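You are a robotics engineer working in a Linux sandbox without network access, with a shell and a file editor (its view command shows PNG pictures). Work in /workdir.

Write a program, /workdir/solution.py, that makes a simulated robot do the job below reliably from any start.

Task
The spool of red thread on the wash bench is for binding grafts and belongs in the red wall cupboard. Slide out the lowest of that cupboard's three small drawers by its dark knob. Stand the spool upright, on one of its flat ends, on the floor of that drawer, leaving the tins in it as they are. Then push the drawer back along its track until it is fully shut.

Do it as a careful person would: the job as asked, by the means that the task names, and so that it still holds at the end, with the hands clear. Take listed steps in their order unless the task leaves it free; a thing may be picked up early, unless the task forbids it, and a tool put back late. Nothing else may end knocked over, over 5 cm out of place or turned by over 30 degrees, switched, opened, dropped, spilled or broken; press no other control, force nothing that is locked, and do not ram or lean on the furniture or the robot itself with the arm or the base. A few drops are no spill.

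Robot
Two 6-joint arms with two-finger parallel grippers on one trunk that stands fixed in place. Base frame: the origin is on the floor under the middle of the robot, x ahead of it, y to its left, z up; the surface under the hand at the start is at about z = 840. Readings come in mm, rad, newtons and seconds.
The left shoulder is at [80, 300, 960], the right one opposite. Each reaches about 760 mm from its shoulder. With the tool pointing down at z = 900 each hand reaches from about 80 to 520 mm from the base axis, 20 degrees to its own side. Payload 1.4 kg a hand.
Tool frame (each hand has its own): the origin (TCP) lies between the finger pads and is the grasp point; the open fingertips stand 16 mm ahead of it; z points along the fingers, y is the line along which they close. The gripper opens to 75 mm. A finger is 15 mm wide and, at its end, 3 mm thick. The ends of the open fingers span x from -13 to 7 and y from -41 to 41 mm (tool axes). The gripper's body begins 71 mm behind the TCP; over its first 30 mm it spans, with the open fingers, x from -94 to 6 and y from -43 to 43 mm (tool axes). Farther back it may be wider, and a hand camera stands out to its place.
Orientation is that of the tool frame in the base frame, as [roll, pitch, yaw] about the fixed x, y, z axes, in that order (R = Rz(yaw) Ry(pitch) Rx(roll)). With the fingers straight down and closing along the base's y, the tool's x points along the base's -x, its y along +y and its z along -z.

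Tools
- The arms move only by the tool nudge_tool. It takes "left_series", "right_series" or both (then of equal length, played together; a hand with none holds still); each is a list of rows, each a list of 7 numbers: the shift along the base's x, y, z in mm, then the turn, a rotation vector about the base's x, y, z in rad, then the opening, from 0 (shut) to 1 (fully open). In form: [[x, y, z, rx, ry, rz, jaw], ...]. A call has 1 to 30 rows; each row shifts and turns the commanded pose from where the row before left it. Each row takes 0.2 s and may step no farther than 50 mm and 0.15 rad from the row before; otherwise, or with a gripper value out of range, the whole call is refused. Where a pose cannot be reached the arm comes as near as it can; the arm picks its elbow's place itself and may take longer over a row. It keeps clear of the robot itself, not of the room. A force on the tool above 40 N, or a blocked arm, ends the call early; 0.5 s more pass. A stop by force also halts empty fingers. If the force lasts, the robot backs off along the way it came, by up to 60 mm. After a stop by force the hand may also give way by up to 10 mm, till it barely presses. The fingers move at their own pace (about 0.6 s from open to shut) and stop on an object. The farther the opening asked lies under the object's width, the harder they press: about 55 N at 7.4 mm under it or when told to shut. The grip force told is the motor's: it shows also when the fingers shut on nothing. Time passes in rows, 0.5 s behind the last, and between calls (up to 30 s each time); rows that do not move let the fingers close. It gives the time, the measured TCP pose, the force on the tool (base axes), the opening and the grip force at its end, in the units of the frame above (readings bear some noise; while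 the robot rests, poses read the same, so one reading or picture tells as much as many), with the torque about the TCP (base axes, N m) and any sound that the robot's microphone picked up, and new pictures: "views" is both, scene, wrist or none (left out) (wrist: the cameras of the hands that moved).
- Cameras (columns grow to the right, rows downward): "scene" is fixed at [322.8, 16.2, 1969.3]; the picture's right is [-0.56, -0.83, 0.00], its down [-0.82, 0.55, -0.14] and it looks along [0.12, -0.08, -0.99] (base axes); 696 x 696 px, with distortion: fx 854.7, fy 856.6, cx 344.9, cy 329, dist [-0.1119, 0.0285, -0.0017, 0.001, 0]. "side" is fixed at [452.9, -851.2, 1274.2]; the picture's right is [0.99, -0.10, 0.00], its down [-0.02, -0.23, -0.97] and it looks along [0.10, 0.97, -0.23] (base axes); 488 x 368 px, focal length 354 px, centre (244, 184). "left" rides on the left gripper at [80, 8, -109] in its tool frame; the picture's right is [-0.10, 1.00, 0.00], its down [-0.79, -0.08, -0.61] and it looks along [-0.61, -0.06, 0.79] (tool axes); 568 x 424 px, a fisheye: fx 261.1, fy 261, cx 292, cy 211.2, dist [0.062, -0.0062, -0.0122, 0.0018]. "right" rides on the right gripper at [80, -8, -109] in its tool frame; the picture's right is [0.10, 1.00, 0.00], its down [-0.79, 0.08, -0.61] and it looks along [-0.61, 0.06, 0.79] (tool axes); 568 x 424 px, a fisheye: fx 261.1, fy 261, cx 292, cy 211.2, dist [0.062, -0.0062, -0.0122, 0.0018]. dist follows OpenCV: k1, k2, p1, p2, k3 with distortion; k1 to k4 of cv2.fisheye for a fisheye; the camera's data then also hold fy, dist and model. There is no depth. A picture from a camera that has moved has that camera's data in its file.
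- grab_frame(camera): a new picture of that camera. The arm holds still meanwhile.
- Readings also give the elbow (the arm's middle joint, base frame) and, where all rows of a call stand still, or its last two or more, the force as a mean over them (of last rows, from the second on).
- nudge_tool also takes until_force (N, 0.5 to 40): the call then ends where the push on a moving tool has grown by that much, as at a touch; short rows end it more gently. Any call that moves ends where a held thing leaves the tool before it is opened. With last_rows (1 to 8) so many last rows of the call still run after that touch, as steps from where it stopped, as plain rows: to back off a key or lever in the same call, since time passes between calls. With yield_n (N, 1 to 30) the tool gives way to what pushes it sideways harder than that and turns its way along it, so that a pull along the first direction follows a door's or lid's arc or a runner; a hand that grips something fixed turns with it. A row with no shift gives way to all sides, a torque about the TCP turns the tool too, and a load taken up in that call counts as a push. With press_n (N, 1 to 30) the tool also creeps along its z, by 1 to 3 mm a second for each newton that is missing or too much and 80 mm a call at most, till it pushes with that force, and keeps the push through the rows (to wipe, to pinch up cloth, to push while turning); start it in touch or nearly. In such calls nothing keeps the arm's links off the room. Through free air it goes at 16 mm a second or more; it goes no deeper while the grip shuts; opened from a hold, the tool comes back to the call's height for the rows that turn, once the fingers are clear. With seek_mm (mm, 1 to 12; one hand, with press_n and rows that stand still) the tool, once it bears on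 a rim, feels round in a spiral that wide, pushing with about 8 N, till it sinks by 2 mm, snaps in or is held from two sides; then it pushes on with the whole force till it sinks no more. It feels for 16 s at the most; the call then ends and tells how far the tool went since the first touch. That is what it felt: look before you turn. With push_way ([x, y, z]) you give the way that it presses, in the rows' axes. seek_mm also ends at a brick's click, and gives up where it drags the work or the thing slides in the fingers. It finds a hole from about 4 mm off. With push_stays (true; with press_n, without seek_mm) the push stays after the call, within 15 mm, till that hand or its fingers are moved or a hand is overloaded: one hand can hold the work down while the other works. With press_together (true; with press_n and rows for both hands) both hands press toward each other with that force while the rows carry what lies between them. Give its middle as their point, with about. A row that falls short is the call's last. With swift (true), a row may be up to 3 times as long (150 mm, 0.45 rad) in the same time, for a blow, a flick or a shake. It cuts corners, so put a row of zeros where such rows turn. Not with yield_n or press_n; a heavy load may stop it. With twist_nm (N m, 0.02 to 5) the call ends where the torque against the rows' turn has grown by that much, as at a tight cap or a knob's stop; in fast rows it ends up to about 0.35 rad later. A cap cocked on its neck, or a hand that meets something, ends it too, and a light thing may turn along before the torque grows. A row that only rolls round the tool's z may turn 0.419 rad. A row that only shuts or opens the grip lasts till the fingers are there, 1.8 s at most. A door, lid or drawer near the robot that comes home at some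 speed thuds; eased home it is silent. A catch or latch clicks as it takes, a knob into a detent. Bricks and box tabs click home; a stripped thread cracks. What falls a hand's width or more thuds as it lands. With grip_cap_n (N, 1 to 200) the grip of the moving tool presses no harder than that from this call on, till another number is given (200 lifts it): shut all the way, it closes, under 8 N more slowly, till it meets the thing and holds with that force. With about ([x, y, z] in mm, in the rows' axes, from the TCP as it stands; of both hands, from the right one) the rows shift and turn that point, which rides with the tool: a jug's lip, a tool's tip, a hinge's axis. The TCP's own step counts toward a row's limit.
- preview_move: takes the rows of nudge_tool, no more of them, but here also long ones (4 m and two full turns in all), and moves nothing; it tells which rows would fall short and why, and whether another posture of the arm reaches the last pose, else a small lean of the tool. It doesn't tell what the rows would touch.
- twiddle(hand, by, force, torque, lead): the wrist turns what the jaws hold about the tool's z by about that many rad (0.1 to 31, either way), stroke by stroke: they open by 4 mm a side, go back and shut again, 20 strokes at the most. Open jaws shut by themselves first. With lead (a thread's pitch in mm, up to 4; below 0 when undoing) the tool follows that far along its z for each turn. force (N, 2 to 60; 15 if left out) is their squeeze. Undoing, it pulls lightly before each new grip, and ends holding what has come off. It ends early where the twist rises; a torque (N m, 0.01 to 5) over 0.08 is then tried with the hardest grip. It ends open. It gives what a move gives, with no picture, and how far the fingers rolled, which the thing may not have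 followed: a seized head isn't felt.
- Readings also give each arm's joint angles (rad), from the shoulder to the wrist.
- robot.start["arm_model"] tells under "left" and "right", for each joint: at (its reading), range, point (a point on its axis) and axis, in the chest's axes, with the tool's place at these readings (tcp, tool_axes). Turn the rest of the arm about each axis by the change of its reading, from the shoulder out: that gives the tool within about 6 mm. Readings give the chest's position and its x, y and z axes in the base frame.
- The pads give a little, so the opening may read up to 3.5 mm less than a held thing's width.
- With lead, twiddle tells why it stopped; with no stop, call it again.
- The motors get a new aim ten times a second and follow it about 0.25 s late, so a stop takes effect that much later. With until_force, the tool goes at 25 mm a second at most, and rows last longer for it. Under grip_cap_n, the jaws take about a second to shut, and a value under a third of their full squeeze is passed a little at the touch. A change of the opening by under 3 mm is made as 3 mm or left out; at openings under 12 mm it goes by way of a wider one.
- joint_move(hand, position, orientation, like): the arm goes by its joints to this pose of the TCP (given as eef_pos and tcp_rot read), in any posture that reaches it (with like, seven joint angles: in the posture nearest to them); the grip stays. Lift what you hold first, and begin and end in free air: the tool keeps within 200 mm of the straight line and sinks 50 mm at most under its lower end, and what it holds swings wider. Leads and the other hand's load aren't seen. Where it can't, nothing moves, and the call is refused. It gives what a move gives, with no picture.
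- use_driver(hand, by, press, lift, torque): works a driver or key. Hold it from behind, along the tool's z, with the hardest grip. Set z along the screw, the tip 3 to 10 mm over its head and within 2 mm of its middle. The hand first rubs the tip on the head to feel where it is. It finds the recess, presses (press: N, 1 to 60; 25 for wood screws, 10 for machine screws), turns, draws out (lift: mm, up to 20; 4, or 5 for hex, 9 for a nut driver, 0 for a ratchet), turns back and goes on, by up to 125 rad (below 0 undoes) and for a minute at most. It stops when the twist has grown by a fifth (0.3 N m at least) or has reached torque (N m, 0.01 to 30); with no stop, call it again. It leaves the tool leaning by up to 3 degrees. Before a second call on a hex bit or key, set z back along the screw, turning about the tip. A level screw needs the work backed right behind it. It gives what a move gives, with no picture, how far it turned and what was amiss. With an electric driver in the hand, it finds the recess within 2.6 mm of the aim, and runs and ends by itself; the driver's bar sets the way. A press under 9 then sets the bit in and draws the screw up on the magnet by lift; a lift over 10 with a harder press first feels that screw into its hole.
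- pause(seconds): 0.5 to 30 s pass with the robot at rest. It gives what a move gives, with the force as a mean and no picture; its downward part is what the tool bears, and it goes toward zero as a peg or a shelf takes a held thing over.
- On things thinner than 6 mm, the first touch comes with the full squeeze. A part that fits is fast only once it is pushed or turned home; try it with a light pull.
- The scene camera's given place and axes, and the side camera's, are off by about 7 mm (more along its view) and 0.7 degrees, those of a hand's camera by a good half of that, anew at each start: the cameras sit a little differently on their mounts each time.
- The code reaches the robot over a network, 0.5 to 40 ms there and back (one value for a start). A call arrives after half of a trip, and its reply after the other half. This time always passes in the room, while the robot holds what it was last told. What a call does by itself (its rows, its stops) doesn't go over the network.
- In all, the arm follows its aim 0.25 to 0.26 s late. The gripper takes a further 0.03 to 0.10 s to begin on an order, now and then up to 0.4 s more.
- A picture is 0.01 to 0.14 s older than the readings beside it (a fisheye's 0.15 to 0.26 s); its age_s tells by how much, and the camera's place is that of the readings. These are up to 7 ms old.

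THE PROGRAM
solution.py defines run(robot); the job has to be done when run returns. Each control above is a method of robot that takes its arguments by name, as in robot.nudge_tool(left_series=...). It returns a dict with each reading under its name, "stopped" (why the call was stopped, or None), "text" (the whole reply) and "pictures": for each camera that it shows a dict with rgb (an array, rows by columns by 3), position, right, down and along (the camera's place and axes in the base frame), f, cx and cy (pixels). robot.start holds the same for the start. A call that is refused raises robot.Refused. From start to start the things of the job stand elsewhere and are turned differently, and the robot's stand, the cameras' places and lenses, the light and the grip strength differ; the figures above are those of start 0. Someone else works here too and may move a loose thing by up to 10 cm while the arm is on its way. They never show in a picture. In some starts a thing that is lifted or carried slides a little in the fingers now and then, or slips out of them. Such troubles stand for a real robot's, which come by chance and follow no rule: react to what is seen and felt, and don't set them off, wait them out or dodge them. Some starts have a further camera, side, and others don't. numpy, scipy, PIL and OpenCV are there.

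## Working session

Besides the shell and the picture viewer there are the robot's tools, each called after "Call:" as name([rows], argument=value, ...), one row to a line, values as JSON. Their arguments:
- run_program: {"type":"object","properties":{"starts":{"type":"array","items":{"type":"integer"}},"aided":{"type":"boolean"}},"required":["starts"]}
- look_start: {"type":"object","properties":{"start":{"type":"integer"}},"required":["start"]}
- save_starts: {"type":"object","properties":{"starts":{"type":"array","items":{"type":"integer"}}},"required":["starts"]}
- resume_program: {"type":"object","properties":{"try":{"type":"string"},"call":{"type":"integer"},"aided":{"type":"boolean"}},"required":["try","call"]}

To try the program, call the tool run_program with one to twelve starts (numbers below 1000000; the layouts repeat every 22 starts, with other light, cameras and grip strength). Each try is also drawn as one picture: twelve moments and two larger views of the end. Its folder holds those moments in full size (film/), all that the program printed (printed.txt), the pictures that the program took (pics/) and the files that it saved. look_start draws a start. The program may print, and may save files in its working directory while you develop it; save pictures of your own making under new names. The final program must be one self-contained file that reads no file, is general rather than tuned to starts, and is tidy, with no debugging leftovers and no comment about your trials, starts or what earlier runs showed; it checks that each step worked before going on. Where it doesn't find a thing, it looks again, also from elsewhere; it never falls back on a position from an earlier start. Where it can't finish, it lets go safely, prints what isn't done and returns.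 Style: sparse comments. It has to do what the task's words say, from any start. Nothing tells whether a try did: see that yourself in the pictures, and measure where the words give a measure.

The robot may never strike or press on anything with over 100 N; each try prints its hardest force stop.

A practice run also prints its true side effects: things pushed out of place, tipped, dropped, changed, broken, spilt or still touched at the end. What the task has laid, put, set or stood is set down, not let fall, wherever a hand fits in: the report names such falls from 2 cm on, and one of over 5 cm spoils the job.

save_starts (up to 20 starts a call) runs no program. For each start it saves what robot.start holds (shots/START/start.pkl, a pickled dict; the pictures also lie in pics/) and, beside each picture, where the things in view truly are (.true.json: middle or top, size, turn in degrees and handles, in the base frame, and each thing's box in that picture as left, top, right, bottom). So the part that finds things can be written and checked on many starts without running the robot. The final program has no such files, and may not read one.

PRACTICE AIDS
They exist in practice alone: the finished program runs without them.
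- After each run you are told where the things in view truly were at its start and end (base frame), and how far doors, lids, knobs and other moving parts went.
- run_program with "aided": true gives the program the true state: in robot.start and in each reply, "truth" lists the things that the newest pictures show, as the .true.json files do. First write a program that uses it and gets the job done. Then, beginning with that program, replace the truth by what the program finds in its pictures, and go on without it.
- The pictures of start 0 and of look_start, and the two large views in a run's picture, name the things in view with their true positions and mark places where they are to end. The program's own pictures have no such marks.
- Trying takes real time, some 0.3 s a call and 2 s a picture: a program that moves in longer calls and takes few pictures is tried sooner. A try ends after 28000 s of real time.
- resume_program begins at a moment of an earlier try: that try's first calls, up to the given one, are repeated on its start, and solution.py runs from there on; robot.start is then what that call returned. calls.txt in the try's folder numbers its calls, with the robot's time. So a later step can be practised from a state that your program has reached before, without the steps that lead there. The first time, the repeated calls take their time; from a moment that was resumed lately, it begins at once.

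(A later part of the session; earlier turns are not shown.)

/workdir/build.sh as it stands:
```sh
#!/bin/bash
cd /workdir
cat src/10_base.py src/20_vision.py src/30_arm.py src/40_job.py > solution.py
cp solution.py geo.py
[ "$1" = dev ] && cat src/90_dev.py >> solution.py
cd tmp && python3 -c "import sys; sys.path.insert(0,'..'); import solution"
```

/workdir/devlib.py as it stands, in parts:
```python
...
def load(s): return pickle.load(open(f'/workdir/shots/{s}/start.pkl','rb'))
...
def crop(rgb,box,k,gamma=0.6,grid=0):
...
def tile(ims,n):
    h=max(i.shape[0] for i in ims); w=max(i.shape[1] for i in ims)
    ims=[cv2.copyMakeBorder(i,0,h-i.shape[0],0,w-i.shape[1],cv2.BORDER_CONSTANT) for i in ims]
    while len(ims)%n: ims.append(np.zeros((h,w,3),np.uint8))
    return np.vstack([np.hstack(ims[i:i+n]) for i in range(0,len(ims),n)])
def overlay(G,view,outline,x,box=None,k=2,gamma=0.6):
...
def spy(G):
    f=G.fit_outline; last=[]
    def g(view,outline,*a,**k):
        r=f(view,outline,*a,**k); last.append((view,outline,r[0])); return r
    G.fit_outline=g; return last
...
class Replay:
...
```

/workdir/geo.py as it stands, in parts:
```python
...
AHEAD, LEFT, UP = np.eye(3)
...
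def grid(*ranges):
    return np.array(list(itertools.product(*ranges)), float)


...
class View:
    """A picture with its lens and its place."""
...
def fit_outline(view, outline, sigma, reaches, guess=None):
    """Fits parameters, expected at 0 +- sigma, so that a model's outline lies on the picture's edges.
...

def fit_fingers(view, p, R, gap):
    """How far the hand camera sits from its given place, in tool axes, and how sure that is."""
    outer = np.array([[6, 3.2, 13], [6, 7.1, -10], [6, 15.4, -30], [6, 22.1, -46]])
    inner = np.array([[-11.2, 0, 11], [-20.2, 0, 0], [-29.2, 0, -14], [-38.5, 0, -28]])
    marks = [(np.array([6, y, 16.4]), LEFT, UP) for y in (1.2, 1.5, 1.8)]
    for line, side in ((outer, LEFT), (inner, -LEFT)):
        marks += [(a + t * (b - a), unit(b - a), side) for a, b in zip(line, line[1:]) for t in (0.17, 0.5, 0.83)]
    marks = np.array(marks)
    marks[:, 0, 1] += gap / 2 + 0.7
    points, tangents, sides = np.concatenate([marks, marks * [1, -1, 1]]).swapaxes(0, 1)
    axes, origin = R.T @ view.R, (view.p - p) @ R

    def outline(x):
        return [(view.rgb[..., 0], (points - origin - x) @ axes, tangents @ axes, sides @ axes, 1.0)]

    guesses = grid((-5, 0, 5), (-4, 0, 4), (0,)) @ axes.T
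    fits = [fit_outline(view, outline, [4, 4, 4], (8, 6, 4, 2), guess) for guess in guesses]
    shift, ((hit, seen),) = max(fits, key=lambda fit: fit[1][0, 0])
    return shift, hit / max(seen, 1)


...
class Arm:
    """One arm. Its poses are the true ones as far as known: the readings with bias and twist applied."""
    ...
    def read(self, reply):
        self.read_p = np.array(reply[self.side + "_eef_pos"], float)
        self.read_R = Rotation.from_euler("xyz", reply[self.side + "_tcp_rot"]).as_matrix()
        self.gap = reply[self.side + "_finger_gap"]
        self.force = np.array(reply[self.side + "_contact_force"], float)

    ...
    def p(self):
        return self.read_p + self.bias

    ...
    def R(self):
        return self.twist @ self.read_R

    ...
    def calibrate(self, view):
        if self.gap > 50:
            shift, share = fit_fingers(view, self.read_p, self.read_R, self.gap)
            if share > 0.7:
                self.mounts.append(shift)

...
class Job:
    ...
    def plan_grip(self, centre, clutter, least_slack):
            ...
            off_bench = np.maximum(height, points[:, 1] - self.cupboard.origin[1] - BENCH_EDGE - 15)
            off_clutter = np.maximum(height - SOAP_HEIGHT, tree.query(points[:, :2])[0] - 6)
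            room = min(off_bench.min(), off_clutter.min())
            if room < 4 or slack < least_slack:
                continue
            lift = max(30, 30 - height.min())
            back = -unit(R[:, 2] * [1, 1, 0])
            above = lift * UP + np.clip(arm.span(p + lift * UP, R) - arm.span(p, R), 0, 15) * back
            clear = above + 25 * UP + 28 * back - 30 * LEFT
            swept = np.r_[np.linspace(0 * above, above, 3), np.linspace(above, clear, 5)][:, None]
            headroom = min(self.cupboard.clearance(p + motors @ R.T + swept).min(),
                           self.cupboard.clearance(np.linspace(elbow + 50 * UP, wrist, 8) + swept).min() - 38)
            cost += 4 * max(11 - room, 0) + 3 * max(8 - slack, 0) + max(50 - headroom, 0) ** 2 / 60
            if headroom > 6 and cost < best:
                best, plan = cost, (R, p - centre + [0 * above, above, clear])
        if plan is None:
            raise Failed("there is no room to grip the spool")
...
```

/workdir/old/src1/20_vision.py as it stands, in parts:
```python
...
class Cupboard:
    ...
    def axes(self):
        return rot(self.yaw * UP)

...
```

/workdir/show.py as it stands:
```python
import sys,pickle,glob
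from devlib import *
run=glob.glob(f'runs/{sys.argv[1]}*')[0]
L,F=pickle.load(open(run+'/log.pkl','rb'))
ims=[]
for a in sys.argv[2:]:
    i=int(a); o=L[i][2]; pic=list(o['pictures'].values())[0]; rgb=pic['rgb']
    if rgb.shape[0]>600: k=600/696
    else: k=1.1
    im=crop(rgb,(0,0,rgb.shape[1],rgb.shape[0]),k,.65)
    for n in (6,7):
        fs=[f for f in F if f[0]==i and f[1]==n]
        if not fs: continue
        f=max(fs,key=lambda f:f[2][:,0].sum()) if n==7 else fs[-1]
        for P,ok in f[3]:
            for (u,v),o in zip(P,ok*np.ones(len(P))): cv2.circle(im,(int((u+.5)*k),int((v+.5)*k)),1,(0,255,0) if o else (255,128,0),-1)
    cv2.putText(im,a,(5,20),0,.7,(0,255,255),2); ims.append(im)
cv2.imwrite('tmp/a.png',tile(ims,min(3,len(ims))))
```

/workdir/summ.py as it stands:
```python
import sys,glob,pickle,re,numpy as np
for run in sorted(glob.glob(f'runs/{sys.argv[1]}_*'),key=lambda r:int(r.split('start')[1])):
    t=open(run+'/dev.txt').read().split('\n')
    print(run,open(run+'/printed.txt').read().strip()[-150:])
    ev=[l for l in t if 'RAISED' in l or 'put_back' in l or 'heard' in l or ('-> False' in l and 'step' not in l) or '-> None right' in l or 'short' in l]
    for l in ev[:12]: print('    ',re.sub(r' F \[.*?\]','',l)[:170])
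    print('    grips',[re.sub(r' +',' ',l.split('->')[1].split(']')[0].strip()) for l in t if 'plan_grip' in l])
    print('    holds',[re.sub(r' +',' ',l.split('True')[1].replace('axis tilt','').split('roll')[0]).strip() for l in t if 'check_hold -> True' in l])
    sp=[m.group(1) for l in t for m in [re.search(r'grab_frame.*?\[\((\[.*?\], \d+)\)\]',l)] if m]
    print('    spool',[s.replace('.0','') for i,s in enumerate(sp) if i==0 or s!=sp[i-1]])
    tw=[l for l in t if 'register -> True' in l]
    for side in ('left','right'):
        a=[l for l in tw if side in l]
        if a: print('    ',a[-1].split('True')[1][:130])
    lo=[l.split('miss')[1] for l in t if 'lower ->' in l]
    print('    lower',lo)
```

```bash
cd /workdir && python3 summ.py 014 2>&1 | grep -v "left bias\|grips" | cut -c1-260
```

```text
runs/014_start14 Done: the spool stands in the lowest drawer, and the drawer is shut.
    holds ['[14.5 0.7 8.8] 57.7', '[14.1 0.7 9.2] 58.3', '[14.1 0.7 9.2] 58.8', '[14.2 0.5 9. ] 58.1']
    spool ['[617, -254, 862], 0', '[584, -271, 917], 1', '[476, -70, 1289], 29', '[500, -74, 1285], 26', '[542, -76, 1261], 19', '[565, -78, 1161], 0', '[724, -78, 1161], 0']
      right bias [  7.    8.6 -11.1] twist [-1.5 -1.1 -1.5] mount [1.4 0.8 0.8] out 158.0 origin [ 597.3   21.7 1157.1]
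    lower [' [ 0.9 -0.3 -0.8] [0.1 0.  0. ]']
runs/014_start15 Done: the spool stands in the lowest drawer, and the drawer is shut.
    holds ['[13.9 -0.4 6.3] 56.5', '[13.6 -0.4 7.4] 57.2', '[13.8 -0.1 7.8] 58.4', '[13.8 -0.4 7.2] 57.3']
    spool ['[668, -288, 862], 0', '[637, -296, 919], 1', '[469, -73, 1293], 27', '[502, -72, 1277], 28', '[547, -72, 1254], 21', '[561, -75, 1161], 0', '[720, -75, 1161], 0']
      right bias [ 1.1  4.6 -3.4] twist [ 2.6  0.2 -0.5] mount [0.2 0.8 2.6] out 158.5 origin [ 594.7   20.1 1156.9]
    lower [' [-1.   0.2  0.3] [-0.1 -0.1  0.2]']
runs/014_start16 Done: the spool stands in the lowest drawer, and the drawer is shut.
    holds ['[20.5 -0.1 4.3] 59.5', '[20.5 0.1 4.4] 60.0', '[20.3 0. 4.4] 59.7', '[20.5 0.1 4. ] 58.9']
    spool ['[518, -217, 862], 0', '[478, -242, 916], 0', '[459, -73, 1284], 28', '[496, -71, 1269], 27', '[532, -72, 1253], 18', '[557, -75, 1161], 0', '[716, -75, 1161], 0']
      right bias [-4.   6.3  1.5] twist [-5.6 -1.  -0.9] mount [ 3.4 -3.6 -0.2] out 158.3 origin [ 590.8   21.4 1157. ]
    lower [' [-0.6 -1.  -0.1] [-0.1  0.3 -0.1]']
runs/014_start18 Done: the spool stands in the lowest drawer, and the drawer is shut.
     142   #93 l 7 p [648.8, -25.8, 1152.2] gap 21.1  ['heard: thud']
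    holds ['[ 9.9 0.4 13. ] 57.0', '[ 9.7 0.3 13.4] 57.1', '[ 9.8 0.4 13.7] 57.1', '[ 9.6 0.6 13.7] 56.9']
    spool ['[657, -292, 862], 0', '[625, -310, 918], 0', '[530, -126, 1297], 29', '[555, -120, 1282], 28', '[600, -123, 1255], 21', '[621, -126, 1161], 0', '[780, -126, 1161], 0']
      right bias [  6.4   3.  -11. ] twist [-0.3  1.6 -2.3] mount [ 3.   2.3 -2. ] out 157.7 origin [ 644.3  -29.5 1156.8]
    lower [' [-1.5 -0.7 -1.4] [-0.   0.2 -0.2]']
runs/014_start20 Done: the spool stands in the lowest drawer, and the drawer is shut.
     62 close_in -> False 
     172   #110 l 7 p [600.3, 23.1, 1155.8] gap 21.0  ['heard: thud']
    holds ['[14.9 -0.2 9. ] 53.1', '[14.4 -0.2 9.8] 53.2', '[14.4 -0.1 9. ] 51.9', '[14.6 -0.1 9. ] 52.3']
    spool ['[713, -324, 862], 0', '[709, -267, 862], 0', '[706, -227, 862], 0', '[663, -251, 908], 2', '[475, -74, 1289], 35', '[501, -71, 1279], 33', '[537, -74, 1256], 24', '[566, -77, 1161], 0', '[724, -77, 1161], 0']
      right bias [  5.2   3.6 -11.9] twist [-4.4  1.  -0.7] mount [-2.4 -3.   3.2] out 158.4 origin [ 594.9   20.  1157.7]
    lower [' [ 0.1 -0.2 -0.7] [-0.2  0.2 -0.1]']
runs/014_start21 Done: the spool stands in the lowest drawer, and the drawer is shut.
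     64 spot_spool -> None right bias [-0.  0. 18.] twist [ 0.4 -3.3 -0. ] mount [0. 0. 0.]
     64 close_in -> False 
     81 spot_spool -> None right bias [-0.  -0.  17.4] twist [ 0.4 -2.4 -0. ] mount [0. 0. 0.]
     81 close_in -> False 
     102 spot_spool -> None right bias [-0. -0. 18.] twist [ 0.4 -1.6 -0. ] mount [0. 0. 0.]
     102 close_in -> False 
     121 spot_spool -> None right bias [-0.  -0.  17.7] twist [ 0.3 -1.9 -0. ] mount [0. 0. 0.]
     121 close_in -> False 
     138 spot_spool -> None right bias [-0. -0. 18.] twist [ 0.3 -2.9 -0. ] mount [0. 0. 0.]
     138 close_in -> False 
     156 spot_spool -> None right bias [-0.  -0.  17.6] twist [ 0.4 -3.5 -0. ] mount [0. 0. 0.]
     156 close_in -> False 
    holds ['[22.7 -4.5 4.9] 53.7', '[22.7 -4.3 4.1] 51.9', '[22.5 -4.4 4.6] 53.1', '[22.6 -4.5 5. ] 53.8']
    spool ['[578, -300, 862], 0', '[537, -334, 917], 1', '[459, -117, 1288], 32', '[498, -125, 1269], 31', '[527, -126, 1250], 17', '[554, -125, 1161], 0', '[712, -125, 1161], 0']
      right bias [ 1.9 13.7 21.7] twist [ 1.6 -3.   0.5] mount [0. 0. 0.] out 159.4 origin [ 595.3  -27.6 1156.6]
    lower [' [2.7 0.8 6.8] [ 0.6 -1.7 -0.3]']
runs/014_start22 Done: the spool stands in the lowest drawer, and the drawer is shut.
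    holds ['[17.3 -0.3 8.7] 52.2', '[16.9 -0.1 9.3] 52.3', '[16.9 0. 9.2] 52.2', '[17.4 -0.2 8.8] 52.3']
    spool ['[549, -297, 862], 0', '[511, -325, 919], 0', '[468, -124, 1283], 33', '[499, -124, 1272], 33', '[529, -124, 1256], 21', '[557, -124, 1161], 0', '[716, -124, 1161], 0']
      right bias [1.  2.5 0.3] twist [-2.9 -0.3  1.3] mount [-2.7 -0.9  2.9] out 158.1 origin [ 593.7  -31.5 1157.2]
    lower [' [0.1 0.5 0.4] [ 0.1 -0.1  0. ]']
runs/014_start23 Done: the spool stands in the lowest drawer, and the drawer is shut.
     152   #98 l 7 p [589.2, 21.7, 1170.2] gap 21.1  ['heard: thud']
    holds ['[15.7 0.4 8. ] 59.6', '[15.5 0.5 8.5] 59.2', '[15.8 0.3 7.9] 59.3', '[15.5 0.5 8. ] 58.9']
    spool ['[658, -311, 862], 0', '[625, -336, 917], 0', '[470, -78, 1288], 29', '[501, -72, 1277], 27', '[534, -73, 1256], 18', '[559, -75, 1161], 0', '[718, -75, 1161], 0']
      right bias [ 0.6 -1.6 -6.9] twist [-2.   1.  -0.2] mount [ 3.4  2.2 -4.3] out 158.3 origin [ 587.4   18.  1157.6]
    lower [' [-0.6 -0.5  1.9] [-0.  -0.1  0.1]']
runs/014_start25 Done: the spool stands in the lowest drawer, and the drawer is shut.
     66 close_in -> False 
     72 spool_stands -> False 
    holds ['[15.7 -0.2 10.1] 52.1', '[15.6 -0. 10.5] 53.4', '[15.5 -0.1 10.6] 53.8', '[15.7 -0.2 10.5] 53.7']
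    spool ['[590, -206, 862], 0', '[553, -241, 915], 0', '[466, -77, 1286], 33', '[503, -73, 1277], 32', '[542, -75, 1258], 24', '[570, -75, 1161], 0', '[728, -75, 1161], 0']
      right bias [-4.7  0.4 -1.3] twist [-1.   0.   0.9] mount [1.4 2.1 4.2] out 159.1 origin [ 587.6   16.5 1157.8]
    lower [' [0.  0.3 0.6] [ 0.1 -0.2 -0.1]']
runs/014_start33 Done: the spool stands in the lowest drawer, and the drawer is shut.
     58 close_in -> False 
     164   #107 l 7 p [643.8, -26.7, 1163.3] gap 21.1  ['heard: thud']
    holds ['[21.4 -0.2 5. ] 59.2', '[21.3 -0.2 5.2] 59.4', '[21.3 -0. 5. ] 58.9', '[21.2 -0.2 5.2] 59.3']
    spool ['[584, -263, 862], 0', '[520, -304, 862], 0', '[481, -343, 915], 1', '[505, -122, 1286], 28', '[548, -123, 1268], 26', '[599, -123, 1255], 23', '[618, -126, 1161], 0', '[776, -126, 1161], 0']
      right bias [-9.3  6.3  4.4] twist [ 0.7 -1.1  0. ] mount [-0.8  2.8  2.4] out 158.8 origin [ 636.6  -27.7 1156.8]
    lower [' [ 1.8 -0.2  1.8] [ 0.4 -0.1 -0.1]']
runs/014_start39 Done: the spool stands in the lowest drawer, and the drawer is shut.
     58 close_in -> False 
    holds ['[17.5 -0.2 6.4] 58.6', '[17.3 -0.2 6.6] 58.2', '[17.2 -0. 6.4] 58.2', '[17.3 -0.1 6.7] 58.7']
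    spool ['[750, -241, 862], 0', '[699, -234, 862], 0', '[661, -245, 911], 1', '[531, -75, 1288], 29', '[547, -73, 1275], 27', '[590, -74, 1253], 24', '[612, -76, 1161], 0', '[771, -76, 1161], 0']
      right bias [ 13.6   3.1 -21.6] twist [-3.8  3.2 -0.5] mount [-1.9  2.2 -3.6] out 158.2 origin [ 645.9   19.2 1156.9]
    lower [' [ 1.6  0.9 -0.1] [-0.1  0.1  0.1]']
runs/014_start41 Done: the spool stands in the lowest drawer, and the drawer is shut.
    holds ['[15. -0.2 8.2] 58.9', '[15.1 -0.1 8.5] 59.7', '[14.9 -0.1 8.7] 59.9', '[15. -0.1 8.7] 59.7']
    spool ['[760, -250, 862], 0', '[728, -258, 914], 9', '[543, -71, 1294], 28', '[552, -73, 1274], 25', '[588, -79, 1252], 21', '[610, -80, 1161], 0', '[768, -80, 1161], 0']
      right bias [ 17.3  -1.4 -37.1] twist [-2.5  5.3 -0.8] mount [-1.2  1.8 -1.9] out 158.1 origin [ 643.3   16.9 1155.1]
    lower [' [ 1.1 -0.2 -0.6] [-0.  -0.2 -0. ]']
```

```bash
cd /workdir && cut -c1-170 runs/014_start21/dev.txt | sed -n 44,85p; echo; cut -c1-170 runs/014_start20/dev.txt | sed -n 40,70p
```

```text
52   #28 l 13 p [392.1, 199.0, 1088.6] F [2.7, -1.8, 1.3] gap 56.5  []
52   #29 grab_frame {'camera': 'scene'} [([578.0, -300.0, 862.0], 0)] [158.4]
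52 best_fit -> ([ 1.7 -1.4  3.   0.  -0.   0.  -0.5], [[70.  72. ] [32.2 42. ] [19.  20. ]]) turn [ 0.4 -0.   0.5]
52 choose_lane -> None -92.5
53   #30 r 2 p [399.7, -329.8, 1027.7] F [1.4, 0.7, 0.5] gap 74.9  []
53   #31 grab_frame {'camera': 'right'} [([578.0, -300.0, 862.0], 0)] [158.4]
55   #32 r 5 p [397.3, -312.2, 970.2] F [0.2, -0.4, 1.3] gap 74.9  []
55   #33 grab_frame {'camera': 'right'} [([578.0, -300.0, 862.0], 0)] [158.4]
55 fit_spool -> ([ 558.8 -303.5  839.6], [0. 0. 1.], 1.00) lean [2.5 0.2]
55 spot_spool -> [ 564.3 -303.   861.6] right bias [ 0.   0.  14.8] twist [ 0.2 -2.5  0. ] mount [0. 0. 0.]
55 plan_descent ->  t59.5 [-59. -92. 111.] r50 s7 [-49. -92.  81.] r41 s8 [-41. -92.  51.] r25 s8 [-35. -92.  21.] r11 s8
55 plan_grip -> (R(h0 t52 r0), [[  1.2   0.   17. ] [ -8.2   0.   47. ] [-36.2 -30.   72. ]]) 
57   #34 r 8 p [523.5, -330.5, 919.1] F [-3.1, 1.2, 0.9] gap 74.9  []
57   #35 grab_frame {'camera': 'right'} [([578.0, -300.0, 862.0], 0)] [158.4]
57 fit_spool -> ([ 569.5 -304.3  857.3], [ 0. -0.  1.], 1.00) lean [ 0.8 -0. ]
57 spot_spool -> [ 570.6 -304.4  861.6] right bias [ 0.   0.  18.4] twist [ 0.2 -3.3  0. ] mount [0. 0. 0.]
57 plan_descent ->  t60.0 [-56. -92. 111.] r46 s7 [-46. -92.  81.] r41 s8 [-39. -92.  51.] r25 s8 [-33. -92.  21.] r11 s8
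57 plan_grip -> (R(h0 t52 r0), [[  1.2   0.   17. ] [ -7.8   0.   47. ] [-35.8 -30.   72. ]]) 
59   #36 r 8 p [557.2, -305.9, 890.4] F [-4.6, -1.3, 0.6] gap 74.9  []
59 step -> False miss [-5.6 -1.5  0.2] [0.  0.5 0.1]
60   #37 r 2 p [562.6, -304.2, 891.5] F [-4.7, -1.0, -0.5] gap 74.9  []
60 step -> True miss [-0.2  0.2  1.3] [-0.   0.1  0.1]
60   #38 grab_frame {'camera': 'right'} [([578.0, -300.0, 862.0], 0)] [158.4]
60 fit_spool -> ([ 570.7 -302.8  862.1], [0. 0. 1.], 1.00) lean [0.  0.2]
60 spot_spool -> [ 570.7 -302.6  861.6] right bias [-0.   0.  17.9] twist [ 0.4 -3.3 -0. ] mount [0. 0. 0.]
62   #39 r 4 p [570.7, -302.5, 874.4] F [-1.3, -0.7, 1.9] gap 74.9  []
62 step -> False miss [2.  0.1 3.2] [ 0.  -0.4 -0. ]
63   #40 r 2 p [570.8, -302.0, 872.5] F [-4.5, -0.6, 0.7] gap 74.9  []
63 step -> True miss [2.1 0.6 1.3] [ 0.  -0.3  0.1]
63   #41 grab_frame {'camera': 'right'} [([578.0, -300.0, 862.0], 0)] [158.4]
63 fit_spool -> ([ 570.  -302.8  861.5], [-0.  0.  1.], 1.00) lean [-0.   0.1]
63 spot_spool -> [ 570.  -302.8  861.6] right bias [-0.  0. 18.] twist [ 0.4 -3.3 -0. ] mount [0. 0. 0.]
64   #42 r 3 p [571.4, -302.1, 859.8] F [-4.3, -0.3, 0.5] gap 74.9  []
64 step -> True miss [ 0.2  0.7 -0.8] [0.1 0.6 0.1]
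64   #43 grab_frame {'camera': 'right'} [([578.0, -300.0, 862.0], 0)] [158.4]
64 fit_spool -> ([ 586.9 -299.9  861.9], [ 0. -0.  1.], 0.67) lean [ 0.  -0.1]
64 spot_spool -> None right bias [-0.  0. 18.] twist [ 0.4 -3.3 -0. ] mount [0. 0. 0.]
64 close_in -> False 
66   #44 r 7 p [564.5, -301.8, 879.4] F [2.3, -0.5, -3.3] gap 74.9  []
66 step -> False miss [  1.6   0.8 -11.2] [0.  0.9 0. ]
67   #45 r 5 p [539.7, -333.1, 920.1] F [8.0, 0.4, 0.0] gap 74.9  []
67 step -> False miss [4.9 1.3 4.5] [-0.  -0.6 -0.2]

49   #27 grab_frame {'camera': 'left'} [([713.0, -324.0, 862.0], 0)] [158.4]
49 best_fit -> ([-0.4  0.7  0.3 -0.   0.   0.   1.3], [[43. 43.] [27. 27.] [ 0.  0.]]) turn [-0.1  0.3  0.2]
49 register -> True left bias [-1.7 -2.1  2.9] twist [-2.  -0.5 -0.4] mount [ 1.4 -2.   0.2] out 159.3 origin [ 594.9   20.  1157.7]
52   #28 l 11 p [394.6, 200.8, 1089.3] F [0.9, -1.1, 1.1] gap 56.0  []
52   #29 grab_frame {'camera': 'scene'} [([713.0, -324.0, 862.0], 0)] [158.4]
52 best_fit -> ([ 1.3  2.4 -5.1  0.  -0.  -0.  -1.1], [[70.  72. ] [27.  42. ] [18.9 20. ]]) turn [ 1.3 -0.  -0.2]
52 choose_lane -> None -92.5
53   #30 r 2 p [399.5, -330.1, 1029.1] F [1.9, 0.5, 0.5] gap 74.9  []
53   #31 grab_frame {'camera': 'right'} [([713.0, -324.0, 862.0], 0)] [158.4]
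56   #32 r 12 p [584.7, -290.4, 969.9] F [-7.7, -1.0, -1.5] gap 74.9  []
56   #33 grab_frame {'camera': 'right'} [([713.0, -324.0, 862.0], 0)] [158.4]
56 fit_spool -> ([ 718.  -321.8  871.6], [-0.1 -0.   1. ], 1.00) lean [-3.2 -2.4]
56 spot_spool -> [ 712.4 -326.   862.7] right bias [ 0.  0. -3.] twist [-2.4  3.2  0. ] mount [-2.5 -3.2  3. ]
56 plan_descent ->  t61.0 [-57. -92. 111.] r46 s7 [-47. -92.  81.] r40 s8 [-39. -92.  51.] r24 s8 [-32. -92.  21.] r11 s8
56 plan_grip -> (R(h0 t58 r0), [[  0.3   0.   17.1] [ -5.8   0.   47.1] [-33.8 -30.   72.1]]) 
59   #34 r 9 p [679.4, -352.2, 947.7] F [-0.4, 1.3, 0.8] gap 74.9  []
59   #35 grab_frame {'camera': 'right'} [([709.0, -267.0, 862.0], 0)] [158.4]
59 fit_spool -> ([ 707.5 -308.   869.1], [-0.  0.  1.], 1.00) lean [-0.3  0. ]
59 spot_spool -> [ 707.1 -308.   862.7] right bias [ 0.   0.  -9.3] twist [-2.4  3.4  0. ] mount [-2.4 -3.1  3.1]
59 plan_descent ->  t62.0 [-57. -92. 111.] r44 s7 [-47. -92.  81.] r39 s8 [-38. -92.  51.] r24 s8 [-32. -92.  21.] r10 s8
59 plan_grip -> (R(h0 t58 r0), [[  0.3   0.   17.1] [ -6.2   0.   47.1] [-34.2 -30.   72.1]]) 
61   #36 r 9 p [698.9, -309.3, 923.7] F [-8.1, -1.3, 0.4] gap 74.9  []
61 step -> False miss [-2.  -1.3  4.6] [ 0.  -0.2  0.1]
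62   #37 r 2 p [700.4, -308.6, 918.7] F [-7.5, -0.8, 0.1] gap 74.9  []
62 step -> True miss [-0.5 -0.6 -0.4] [0.  0.2 0.1]
62   #38 grab_frame {'camera': 'right'} [([706.0, -227.0, 862.0], 0)] [158.4]
62 fit_spool -> ([ 702.7 -226.6  862.4], [0. 0. 1.], 1.00) lean [0.2 0. ]
62 spot_spool -> [ 702.9 -226.5  862.7] right bias [ 0.   0.  -9.2] twist [-2.3  3.2  0. ] mount [-2.4 -3.   3.2]
62 close_in -> False 
64   #39 r 5 p [675.7, -335.3, 933.8] F [5.7, 1.0, 0.2] gap 74.9  []
64 step -> False miss [  2.8   2.7 -10.1] [ 0.2  0.7 -0.2]
```

```bash
cd /workdir && python3 - <<'E'
import pickle
L,F=pickle.load(open('runs/014_start20/log.pkl','rb'))
last=None
for i,(n,k,o) in enumerate(L):
    for t in o.get('truth',[]):
        if t['name']=='pot of basil':
            d={k:v for k,v in t.items() if k not in('box',)}
            if str(d)!=last: print(i,n,k if n=='grab_frame' else '',d); last=str(d)
E
python3 show.py 014_start21 33 41 43 && cp tmp/a.png tmp/b.png && python3 show.py 014_start20 33 35 38
```

```text
0 start  {'name': 'pot of basil', 'centre': [710.0, -471.0, 965.0], 'size': [160.0, 160.0, 250.0], 'yaw': -90.0, 'tilt': 0, 'foot_top_z': [840.0, 1090.0]}
34 nudge_tool  {'name': 'pot of basil', 'centre': [711.0, -472.0, 967.0], 'size': [160.0, 160.0, 250.0], 'yaw': -90.0, 'tilt': 0, 'foot_top_z': [840.0, 1093.0]}
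36 nudge_tool  {'name': 'pot of basil', 'centre': [712.0, -473.0, 967.0], 'size': [160.0, 160.0, 250.0], 'yaw': -90.0, 'tilt': 0, 'foot_top_z': [840.0, 1094.0]}
```

View /workdir/tmp/b.png

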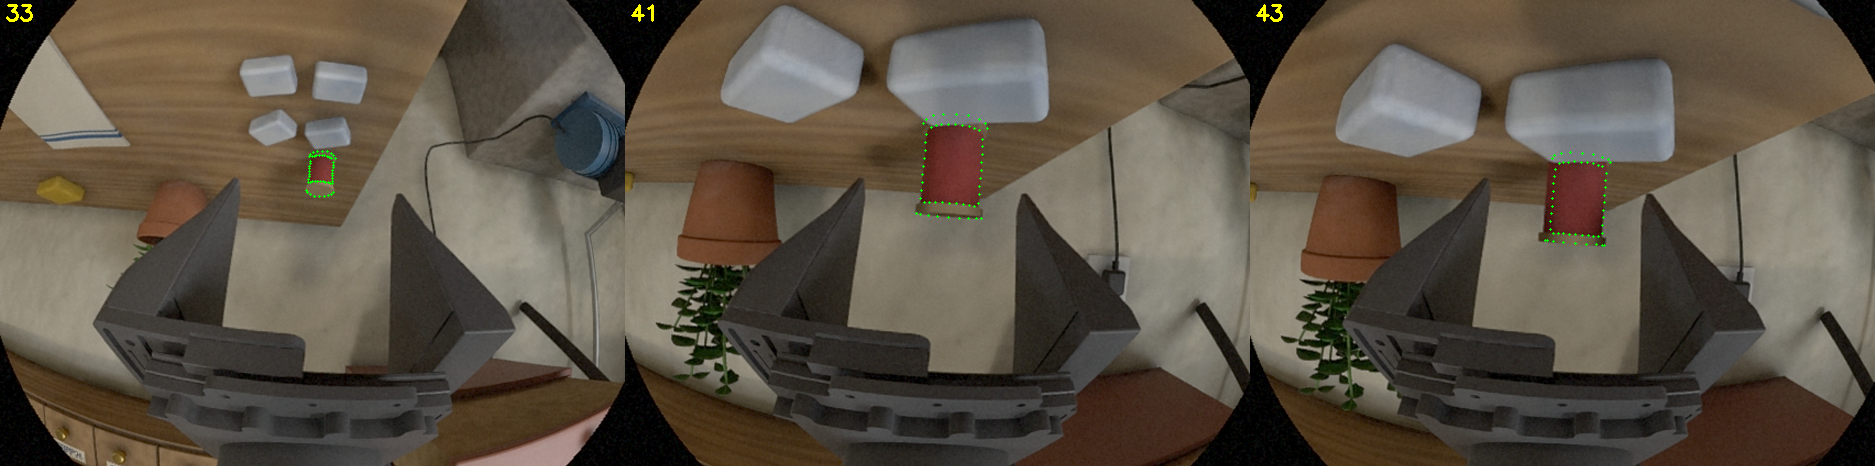

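View /workdir/tmp/a.png

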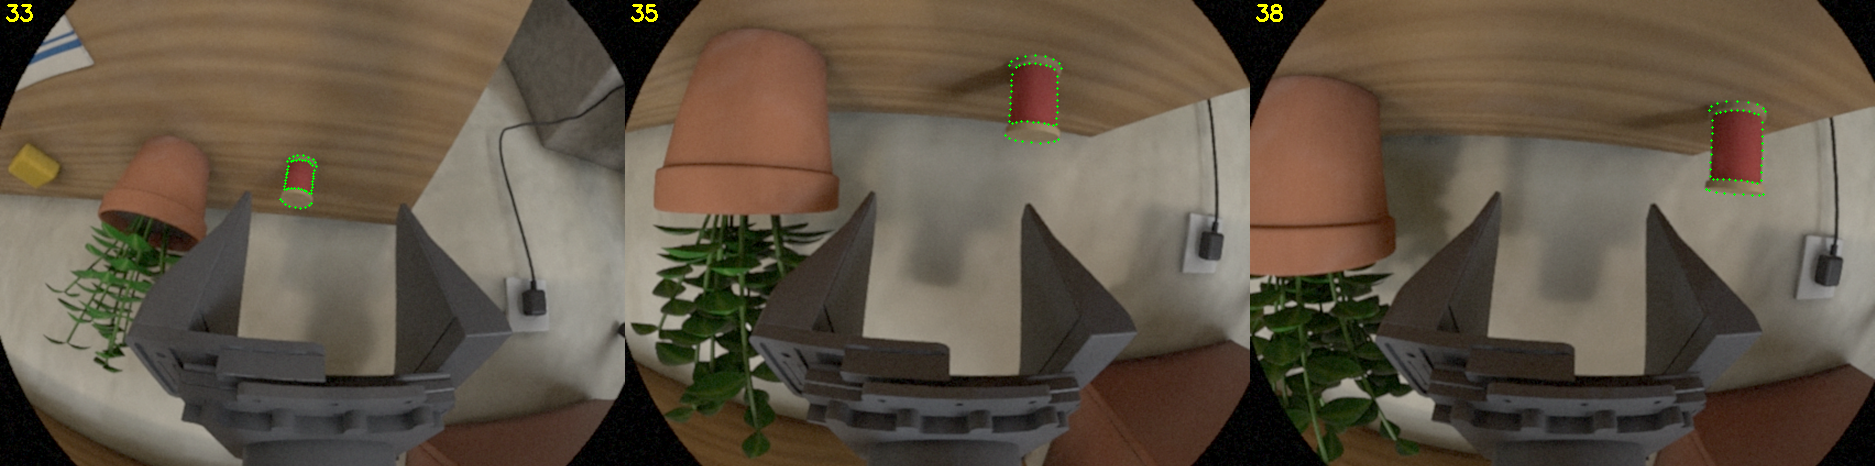

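```bash
cd /workdir && cut -c1-150 runs/014_start25/dev.txt | sed -n 56,86p | grep -v " r [0-9]"; cat > t_fing3.py <<'E'
import geo as G, numpy as np, pickle, time, sys
from scipy.spatial.transform import Rotation
np.set_printoptions(precision=1,suppress=True)
L,F=pickle.load(open('runs/014_start21/log.pkl','rb'))
for i in (0,31,33,35,38,41):
    o=L[i][2]; v=G.View(o['pictures']['right'])
    if i==0: p=np.array(o['right_eef_pos']); R=Rotation.from_euler('xyz',o['right_tcp_rot']).as_matrix(); gap=o['right_finger_gap']
    else:
        r=L[i-1][2]; p=np.array(r['right_eef_pos']); R=Rotation.from_euler('xyz',r['right_tcp_rot']).as_matrix(); gap=r['right_finger_gap']
    t=time.time(); print(i,*G.fit_fingers(v,p,R,gap),'%.2fs'%(time.time()-t))
E
python3 t_fing3.py
```

```text
56   #35 grab_frame {'camera': 'right'} [([590.0, -206.0, 862.0], 0)] [158.4]
56 fit_spool -> ([ 592.3 -203.6  864.2], [-0.  0.  1.], 1.00) lean [-0.5  0.2]
56 spot_spool -> [ 591.7 -203.3  862.8] right bias [0.  0.  1.2] twist [ 0.3  0.4 -0. ] mount [1.4 2.4 4.1]
56 plan_descent ->  t62.0 [-58. -94. 111.] r45 s7 [-49. -94.  81.] r40 s8 [-41. -94.  51.] r23 s8 [-34. -94.  21.] r10 s8
56 plan_grip -> (R(h12 t52 r0), [[  1.1   0.2  17. ] [ -7.9  -1.7  47. ] [-35.2 -37.5  72. ]]) 
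59 step -> False miss [-3.7 -2.2 -1.1] [-0.1  0.7  0.2]
60 step -> True miss [-0.1  0.8  0.6] [-0.2  0.2  0. ]
60   #38 grab_frame {'camera': 'right'} [([590.0, -206.0, 862.0], 0)] [158.4]
60 fit_spool -> ([ 589.8 -203.3  864.4], [-0. -0.  1.], 1.00) lean [-1.4 -0.4]
60 spot_spool -> [ 588.7 -203.7  862.8] right bias [ 0.   0.  -0.3] twist [-0.2  1.7 -0. ] mount [1.4 2.3 4.2]
61 step -> True miss [7.9 2.  4.2] [-0.3  0.2 -0. ]
61   #40 grab_frame {'camera': 'right'} [([590.0, -206.0, 862.0], 0)] [158.4]
61 fit_spool -> ([ 589.5 -203.2  862.9], [ 0. -0.  1.], 1.00) lean [ 0.  -0.1]
61 spot_spool -> [ 589.5 -203.2  862.8] right bias [ 0.   0.  -0.4] twist [-0.2  1.7 -0. ] mount [1.4 2.2 4.2]
63 step -> True miss [7.6 1.6 2.8] [-0.4  0.1 -0. ]
63   #42 grab_frame {'camera': 'right'} [([590.0, -206.0, 862.0], 0)] [158.4]
63 fit_spool -> ([ 589.9 -203.2  862.3], [ 0. -0.  1.], 1.00) lean [ 0.  -0.1]
63 spot_spool -> [ 589.9 -203.2  862.8] right bias [0.  0.  0.1] twist [-0.3  1.7 -0. ] mount [1.4 2.1 4.2]
64 step -> False miss [9.2 1.9 5.5] [-0.3 -0.6 -0. ]
65 step -> False miss [9.6 1.3 5.7] [-0.3 -0.7 -0.2]
66 step -> True miss [9.1 1.4 4.3] [ 0.  -0.4 -0. ]
66   #46 grab_frame {'camera': 'right'} [([590.0, -206.0, 862.0], 0)] [158.4]
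66 fit_spool -> ([ 589.9 -204.6  862.9], [ 0. -0.  1.], 1.00) lean [ 0. -0.]
0 [-0.1  0.6  1.4] 0.29380467321191517 0.03s
31 [0.  7.5 1.5] 0.2960492961463474 0.03s
33 [-6.2  0.8 -4.5] 0.5210957108508973 0.03s
35 [-7.4  2.  -1.5] 0.5117220977942148 0.03s
38 [-2.7 -3.8 -4.4] 0.3154503809554236 0.04s
41 [-6.3  0.9 -3.4] 0.4999328802029292 0.03s
```

```bash
cd /workdir && cat > t_fing3.py <<'E'
import geo as G, numpy as np, pickle, time, sys
from devlib import *
from scipy.spatial.transform import Rotation
np.set_printoptions(precision=1,suppress=True)
src=open('geo.py').read().replace("grid((-5, 0, 5), (-4, 0, 4), (0,))","grid((-6, 0, 6), (-5, 0, 5), (-8,0,8))").replace("[4, 4, 4], (8, 6, 4, 2)","[5, 5, 6], (8, 6, 4, 2)")
exec(src,G.__dict__)
L,F=pickle.load(open('runs/014_start21/log.pkl','rb'))
last=spy(G); ims=[]
for i in (0,31,33,35,38,41):
    o=L[i][2]; v=G.View(o['pictures']['right'])
    r=L[max(i-1,0)][2]; p=np.array(r['right_eef_pos']); R=Rotation.from_euler('xyz',r['right_tcp_rot']).as_matrix(); gap=r['right_finger_gap']
    t=time.time(); s,sh=G.fit_fingers(v,p,R,gap); print(i,s,sh,'%.2fs'%(time.time()-t),s@(R.T@v.R))
    if i in (33,41): ims.append(overlay(G,v,last[-1][1],s,(60,140,500,380),2))
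cv2.imwrite('tmp/a.png',tile(ims,2))
E
python3 t_fing3.py
```

```text
0 [-7.7  6.7 -3.7] 0.5331428419976008 0.14s [5.9 8.9 2.2]
31 [-12.    4.4   4.9] 0.8571428571428571 0.10s [ 3.2  6.8 11.5]
33 [-11.9   4.5   4.9] 0.9103982072500956 0.11s [ 3.3  6.7 11.4]
35 [-11.6   4.7   5.2] 0.9285714285714286 0.11s [ 3.6  6.3 11.4]
38 [-12.    4.5   5.6] 0.9523809523809523 0.11s [ 3.3  6.4 12. ]
41 [-11.7   4.4   5.6] 0.9761904761904762 0.12s [ 3.3  6.1 11.8]
```

```bash
cd /workdir && cat > t_slide.py <<'E'
import geo as G, numpy as np, pickle, sys, glob
np.set_printoptions(precision=1,suppress=True)
for run in sorted(sum([glob.glob(f'runs/{a}_*') for a in sys.argv[1:]],[])):
    try: L,F=pickle.load(open(run+'/log.pkl','rb'))
    except Exception: continue
    rows=[];gap=75;pre=None
    for i,(n,k,o) in enumerate(L):
        if 'right_finger_gap' in o: gap=o['right_finger_gap']
        if n=='grab_frame' and k['camera']=='right':
            if gap>40: pre=i; continue
            for j in ([pre] if pre else [])+[i]:
                v=G.View(L[j][2]['pictures']['right'])
                m=(v.red>0.85)&(v.red+v.blue>0.6); m[:, :230]=0; m[:,350:]=0; m[260:]=0
                col=np.where(m.sum(1)>15)[0]
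                rows.append('%d-%d'%(col.min(),col.max()) if len(col) else '-')
            pre=None
            rows[-1]+='(%.1f)'%gap
    print(run[5:],*rows)
E
python3 t_slide.py 012 013 014
```

```text
012_start13 133-204 140-210(30.3) 140-210(30.3) 140-210(30.3) 140-210(30.3)
012_start19 159-225 156-227(29.3) 156-227(29.3) 157-227(29.3) 163-227(29.3)
012_start6 140-210 136-210(29.3) 136-210(29.3) 136-210(29.3) 136-211(29.3)
013_start10 135-206 135-207(29.8) 119-207(29.8) 136-207(29.8) 136-207(29.8)
013_start12 132-204 136-208(29.3) 136-209(29.0) 136-209(29.0) 136-209(29.0)
013_start2 143-210 143-210(29.8) 120-210(29.8) 143-210(29.8) 143-210(29.8)
013_start4 139-209 140-211(29.8) 140-211(29.8) 141-211(29.8) 141-210(29.8)
013_start5 121-202 122-203(29.4) 122-203(29.4) 122-203(29.4) 122-203(29.4)
013_start7 134-207 136-210(29.7) 136-211(29.7) 137-211(29.7) 137-211(29.7)
013_start8 138-206 127-194(29.6) 127-194(29.6) 127-194(29.6) 127-194(29.6)
013_start9 135-210 134-211(29.3) 119-211(29.3) 134-212(29.3) 134-212(29.3)
014_start14 139-211 140-212(30.5) 140-212(30.5) 140-213(30.5) 140-212(30.5)
014_start15 140-215 139-214(30.7) 139-214(30.7) 139-214(30.7) 139-214(30.7)
014_start16 131-206 133-209(29.8) 133-210(29.8) 133-210(29.8) 133-209(29.8)
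014_start18 143-211 143-211(30.2) 143-211(30.2) 143-211(30.2) 143-211(30.2)
014_start20 128-202 131-205(29.4) 132-205(29.4) 132-205(29.4) 131-205(29.4)
014_start21 137-204 124-201(29.5) 124-200(29.5) 124-200(29.5) 124-201(29.5)
014_start22 127-200 123-198(30.4) 124-199(30.4) 124-199(30.4) 124-199(30.4)
014_start23 133-202 135-205(29.9) 135-206(29.9) 135-206(30.2) 135-206(30.2)
014_start25 135-208 135-209(29.3) 120-210(29.3) 136-224(29.3) 136-210(29.3)
014_start33 123-201 123-202(30.4) 123-202(30.4) 123-202(30.4) 123-202(30.4)
014_start39 123-196 122-196(30.4) 122-196(30.4) 122-197(30.4) 122-196(30.4)
014_start41 126-198 130-203(30.5) 130-203(30.2) 130-203(30.2) 130-204(30.2)
```

```bash
cd /workdir && cat > t_plant.py <<'E'
import geo as G, numpy as np, pickle, sys, glob
from devlib import *
np.set_printoptions(precision=1,suppress=True)
ims=[]
for run in ['014_start20','014_start21','014_start41']:
    L,F=pickle.load(open(f'runs/{run}/log.pkl','rb'))
    i=[i for i,(n,k,o) in enumerate(L) if n=='grab_frame' and k['camera']=='scene'][1]
    pic=L[i][2]['pictures']['scene']; v=G.View(pic)
    im=crop(pic['rgb'],(300,0,696,396),1.5)
    m=(v.red<-0.15)&(v.blue<-0.3)
    mm=cv2.resize(m[0:396,300:696].astype(np.uint8),im.shape[1::-1],interpolation=0)
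    im[mm>0]=(255,0,255); ims.append(im)
cv2.imwrite('tmp/a.png',tile(ims,3))
E
python3 t_plant.py
```

```text
(no output)
```

View /workdir/tmp/a.png

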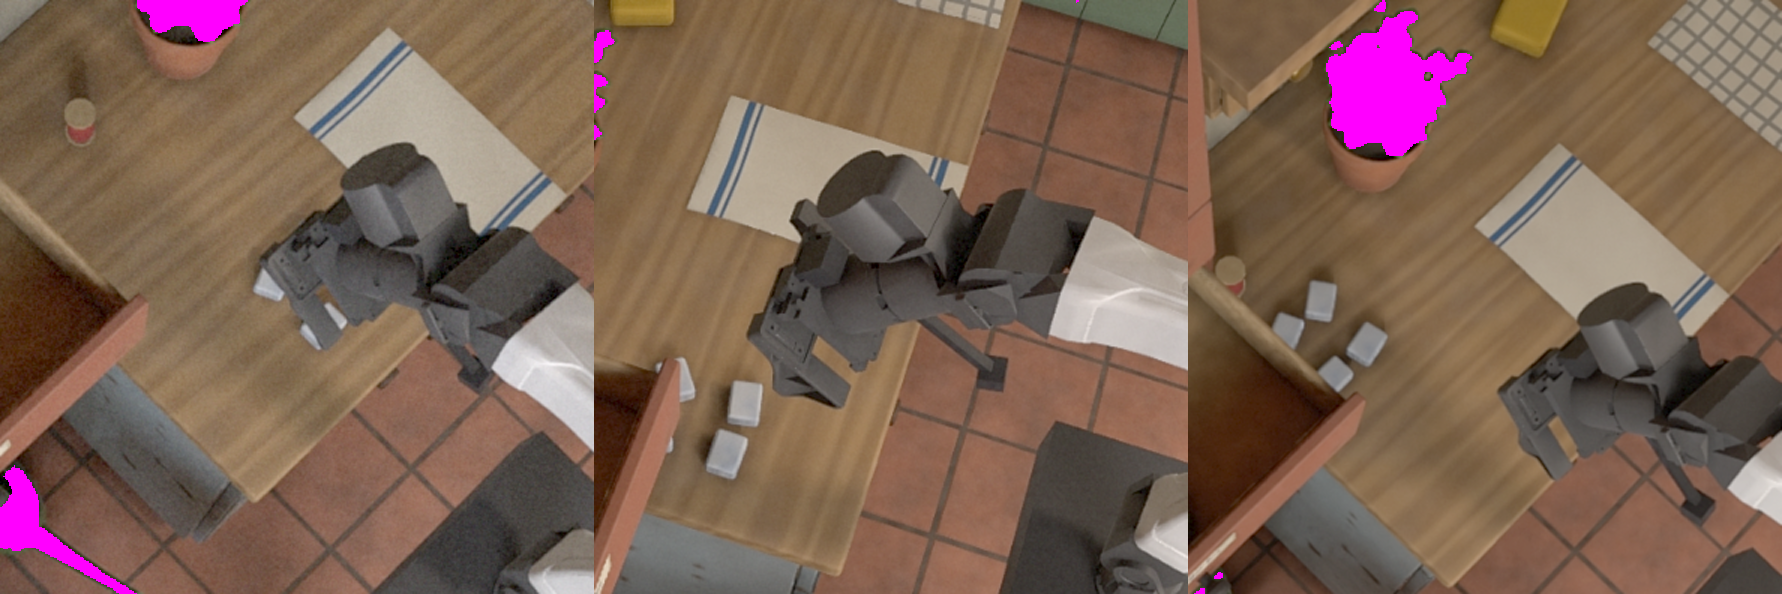

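```bash
cd /workdir && cp -r src old/src2 && python3 - <<'E'
def sub(p,a,b):
    s=open(p).read(); assert s.count(a)==1,(p,a,s.count(a)); open(p,'w').write(s.replace(a,b))
V,A,J='src/20_vision.py','src/30_arm.py','src/40_job.py'
sub(V,'def fit_fingers(view, p, R, gap):','def fit_fingers(view, p, R, gap, guesses):')
sub(V,'''    guesses = grid((-5, 0, 5), (-4, 0, 4), (0,)) @ axes.T
    fits = [fit_outline(view, outline, [4, 4, 4], (8, 6, 4, 2), guess) for guess in guesses]''','''    fits = [fit_outline(view, outline, [6, 6, 6], (8, 6, 4, 2), guess) for guess in guesses]''')
sub(A,'''            shift, share = fit_fingers(view, self.read_p, self.read_R, self.gap)
''','''            steps = (-12, -6, 0, 6, 12)
            guesses = self.mounts[-3:] if len(self.mounts) > 1 else grid(steps, steps[1:-1], steps)
            shift, share = fit_fingers(view, self.read_p, self.read_R, self.gap, guesses)
''')
sub(J,'''28 * back - 30 * LEFT''','''28 * back - np.clip(p[1] - self.cupboard.origin[1] + 330, 0, 30) * LEFT''')
E
./build.sh dev; cat > t_fing3.py <<'E'
import geo as G, numpy as np, pickle, time, sys, glob
from devlib import *
np.set_printoptions(precision=1,suppress=True)
for run in sorted(glob.glob('runs/014_*')+glob.glob('runs/013_*')):
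    r=Replay(run[5:]); out=[]
    for side in ('left','right'):
        t=time.time(); a=G.Arm(r,side); n0=len(a.mounts)
        for i,(n,k,o) in enumerate(r.L):
            if n=='nudge_tool': a.read(o)
            if n=='grab_frame' and k['camera']==side: a.calibrate(G.View(o['pictures'][side]))
        M=np.array(a.mounts); out.append('%s %d/%d %s first %s dev %.1f'%(side[0],n0,len(M),np.median(M,0),M[0]-np.median(M,0),np.abs(M-np.median(M,0)).max()))
    print(run[5:],*out)
E
python3 t_fing3.py
```

```text
013_start10 l 1/8 [ 0.5  0.6 -5.1] first [-0.3  0.1 -0.1] dev 0.6 r 1/8 [ 4.5 -2.6 -7.9] first [-0.2  0.1 -0.8] dev 0.8
013_start12 l 0/7 [ 5.6 -0.2 -2.8] first [ 0.1 -0.2  0. ] dev 0.4 r 1/8 [ 5.8  1.2 -4. ] first [-0.2  0.4 -0.3] dev 0.5
013_start2 l 0/7 [ 3.3  1.6 -6.1] first [-0.1 -0.1 -0. ] dev 0.5 r 1/8 [ 1.  -2.2 -1.6] first [-0.3  0.1 -1. ] dev 1.0
013_start4 l 0/7 [ 6.   2.1 -5.5] first [-0.2 -0.1  0.8] dev 0.8 r 1/10 [-2.3  2.9  0.8] first [-0.5  0.  -1.3] dev 1.3
013_start5 l 0/7 [ 4.1 -1.9 -2.4] first [-0.4  0.2  0.5] dev 0.5 r 1/11 [-3.5  1.6  5.8] first [ 0.3 -0.2  0.2] dev 0.4
013_start7 l 0/7 [4.6 2.7 0.1] first [ 0.1 -0.3  0.2] dev 0.3 r 1/9 [-0.5 -2.1  2.6] first [ 0.  -0.4 -0.1] dev 0.4
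013_start8 l 0/7 [ 6.1 -0.9 -1.5] first [-0.4 -0.   0.4] dev 0.4 r 1/26 [-4.5 -7.3 -3.5] first [ 0.3 -0.2 -0.3] dev 1.3
013_start9 l 0/7 [-0.  -0.9 -6.4] first [-0.3  0.   0.3] dev 0.7 r 1/9 [-0.9 -1.7  4. ] first [ 0.  -0.2 -0.3] dev 0.4
014_start14 l 0/7 [ 3.  -0.8 -6.3] first [-0.3  0.3  0.2] dev 0.3 r 1/9 [1.4 0.8 0.8] first [-0.6 -0.1 -0.2] dev 0.8
014_start15 l 0/7 [-2.5 -3.2  0.7] first [-0.5  0.2 -0.1] dev 0.5 r 1/7 [0.2 0.8 2.7] first [0.2 0.1 0.3] dev 0.4
014_start16 l 0/7 [ 2.9  0.6 -1. ] first [-0.1 -0.   0.4] dev 0.4 r 1/8 [ 3.3 -3.6 -0.2] first [0.1 0.3 0. ] dev 0.4
014_start18 l 0/7 [ 3.5  2.1 -3. ] first [-0.1  0.  -0.2] dev 0.4 r 1/9 [ 3.   2.3 -2.1] first [-0.1 -0.2  0.1] dev 0.5
014_start20 l 0/7 [ 1.5 -2.   0.1] first [-0.2 -0.1 -0.1] dev 0.5 r 1/13 [-2.4 -3.   3.2] first [-0.2 -0.2  0. ] dev 0.6
014_start21 l 0/7 [-5.7 -3.6  4.3] first [-0.5 -0.2  1.2] dev 1.2 r 1/52 [-11.8   4.5   5.2] first [-0.5 -0.  -0.3] dev 0.6
014_start22 l 0/7 [ 2.3  3.2 -4.8] first [-0.1 -0.3  0.1] dev 0.5 r 0/7 [-2.7 -0.9  2.9] first [0.  0.  0.1] dev 0.3
014_start23 l 0/7 [ 1.2 -1.1 -4.1] first [0.5 0.3 0.2] dev 0.6 r 1/9 [ 3.4  2.2 -4.3] first [-0.2 -0.   1.1] dev 1.1
014_start25 l 0/7 [ 2.   1.4 -1.2] first [0.  0.  0.1] dev 0.4 r 1/15 [1.4 2.1 4.2] first [-0.1  0.4 -0.4] dev 0.4
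014_start33 l 0/7 [-2.1 -3.2  2.9] first [-0.2  0.   0.3] dev 0.5 r 1/11 [-0.8  2.8  2.4] first [ 0.  -0.1  0.3] dev 0.5
014_start39 l 1/8 [ 2.7  0.2 -0.4] first [ 0.6  0.1 -0. ] dev 0.6 r 1/13 [-1.9  2.2 -3.6] first [0.5 0.  0.3] dev 0.7
014_start41 l 0/7 [-1.2  5.6 -2.2] first [-0.4 -0.   0.3] dev 0.4 r 1/8 [-1.2  1.8 -1.8] first [-0.3  0.   0.4] dev 0.5
```

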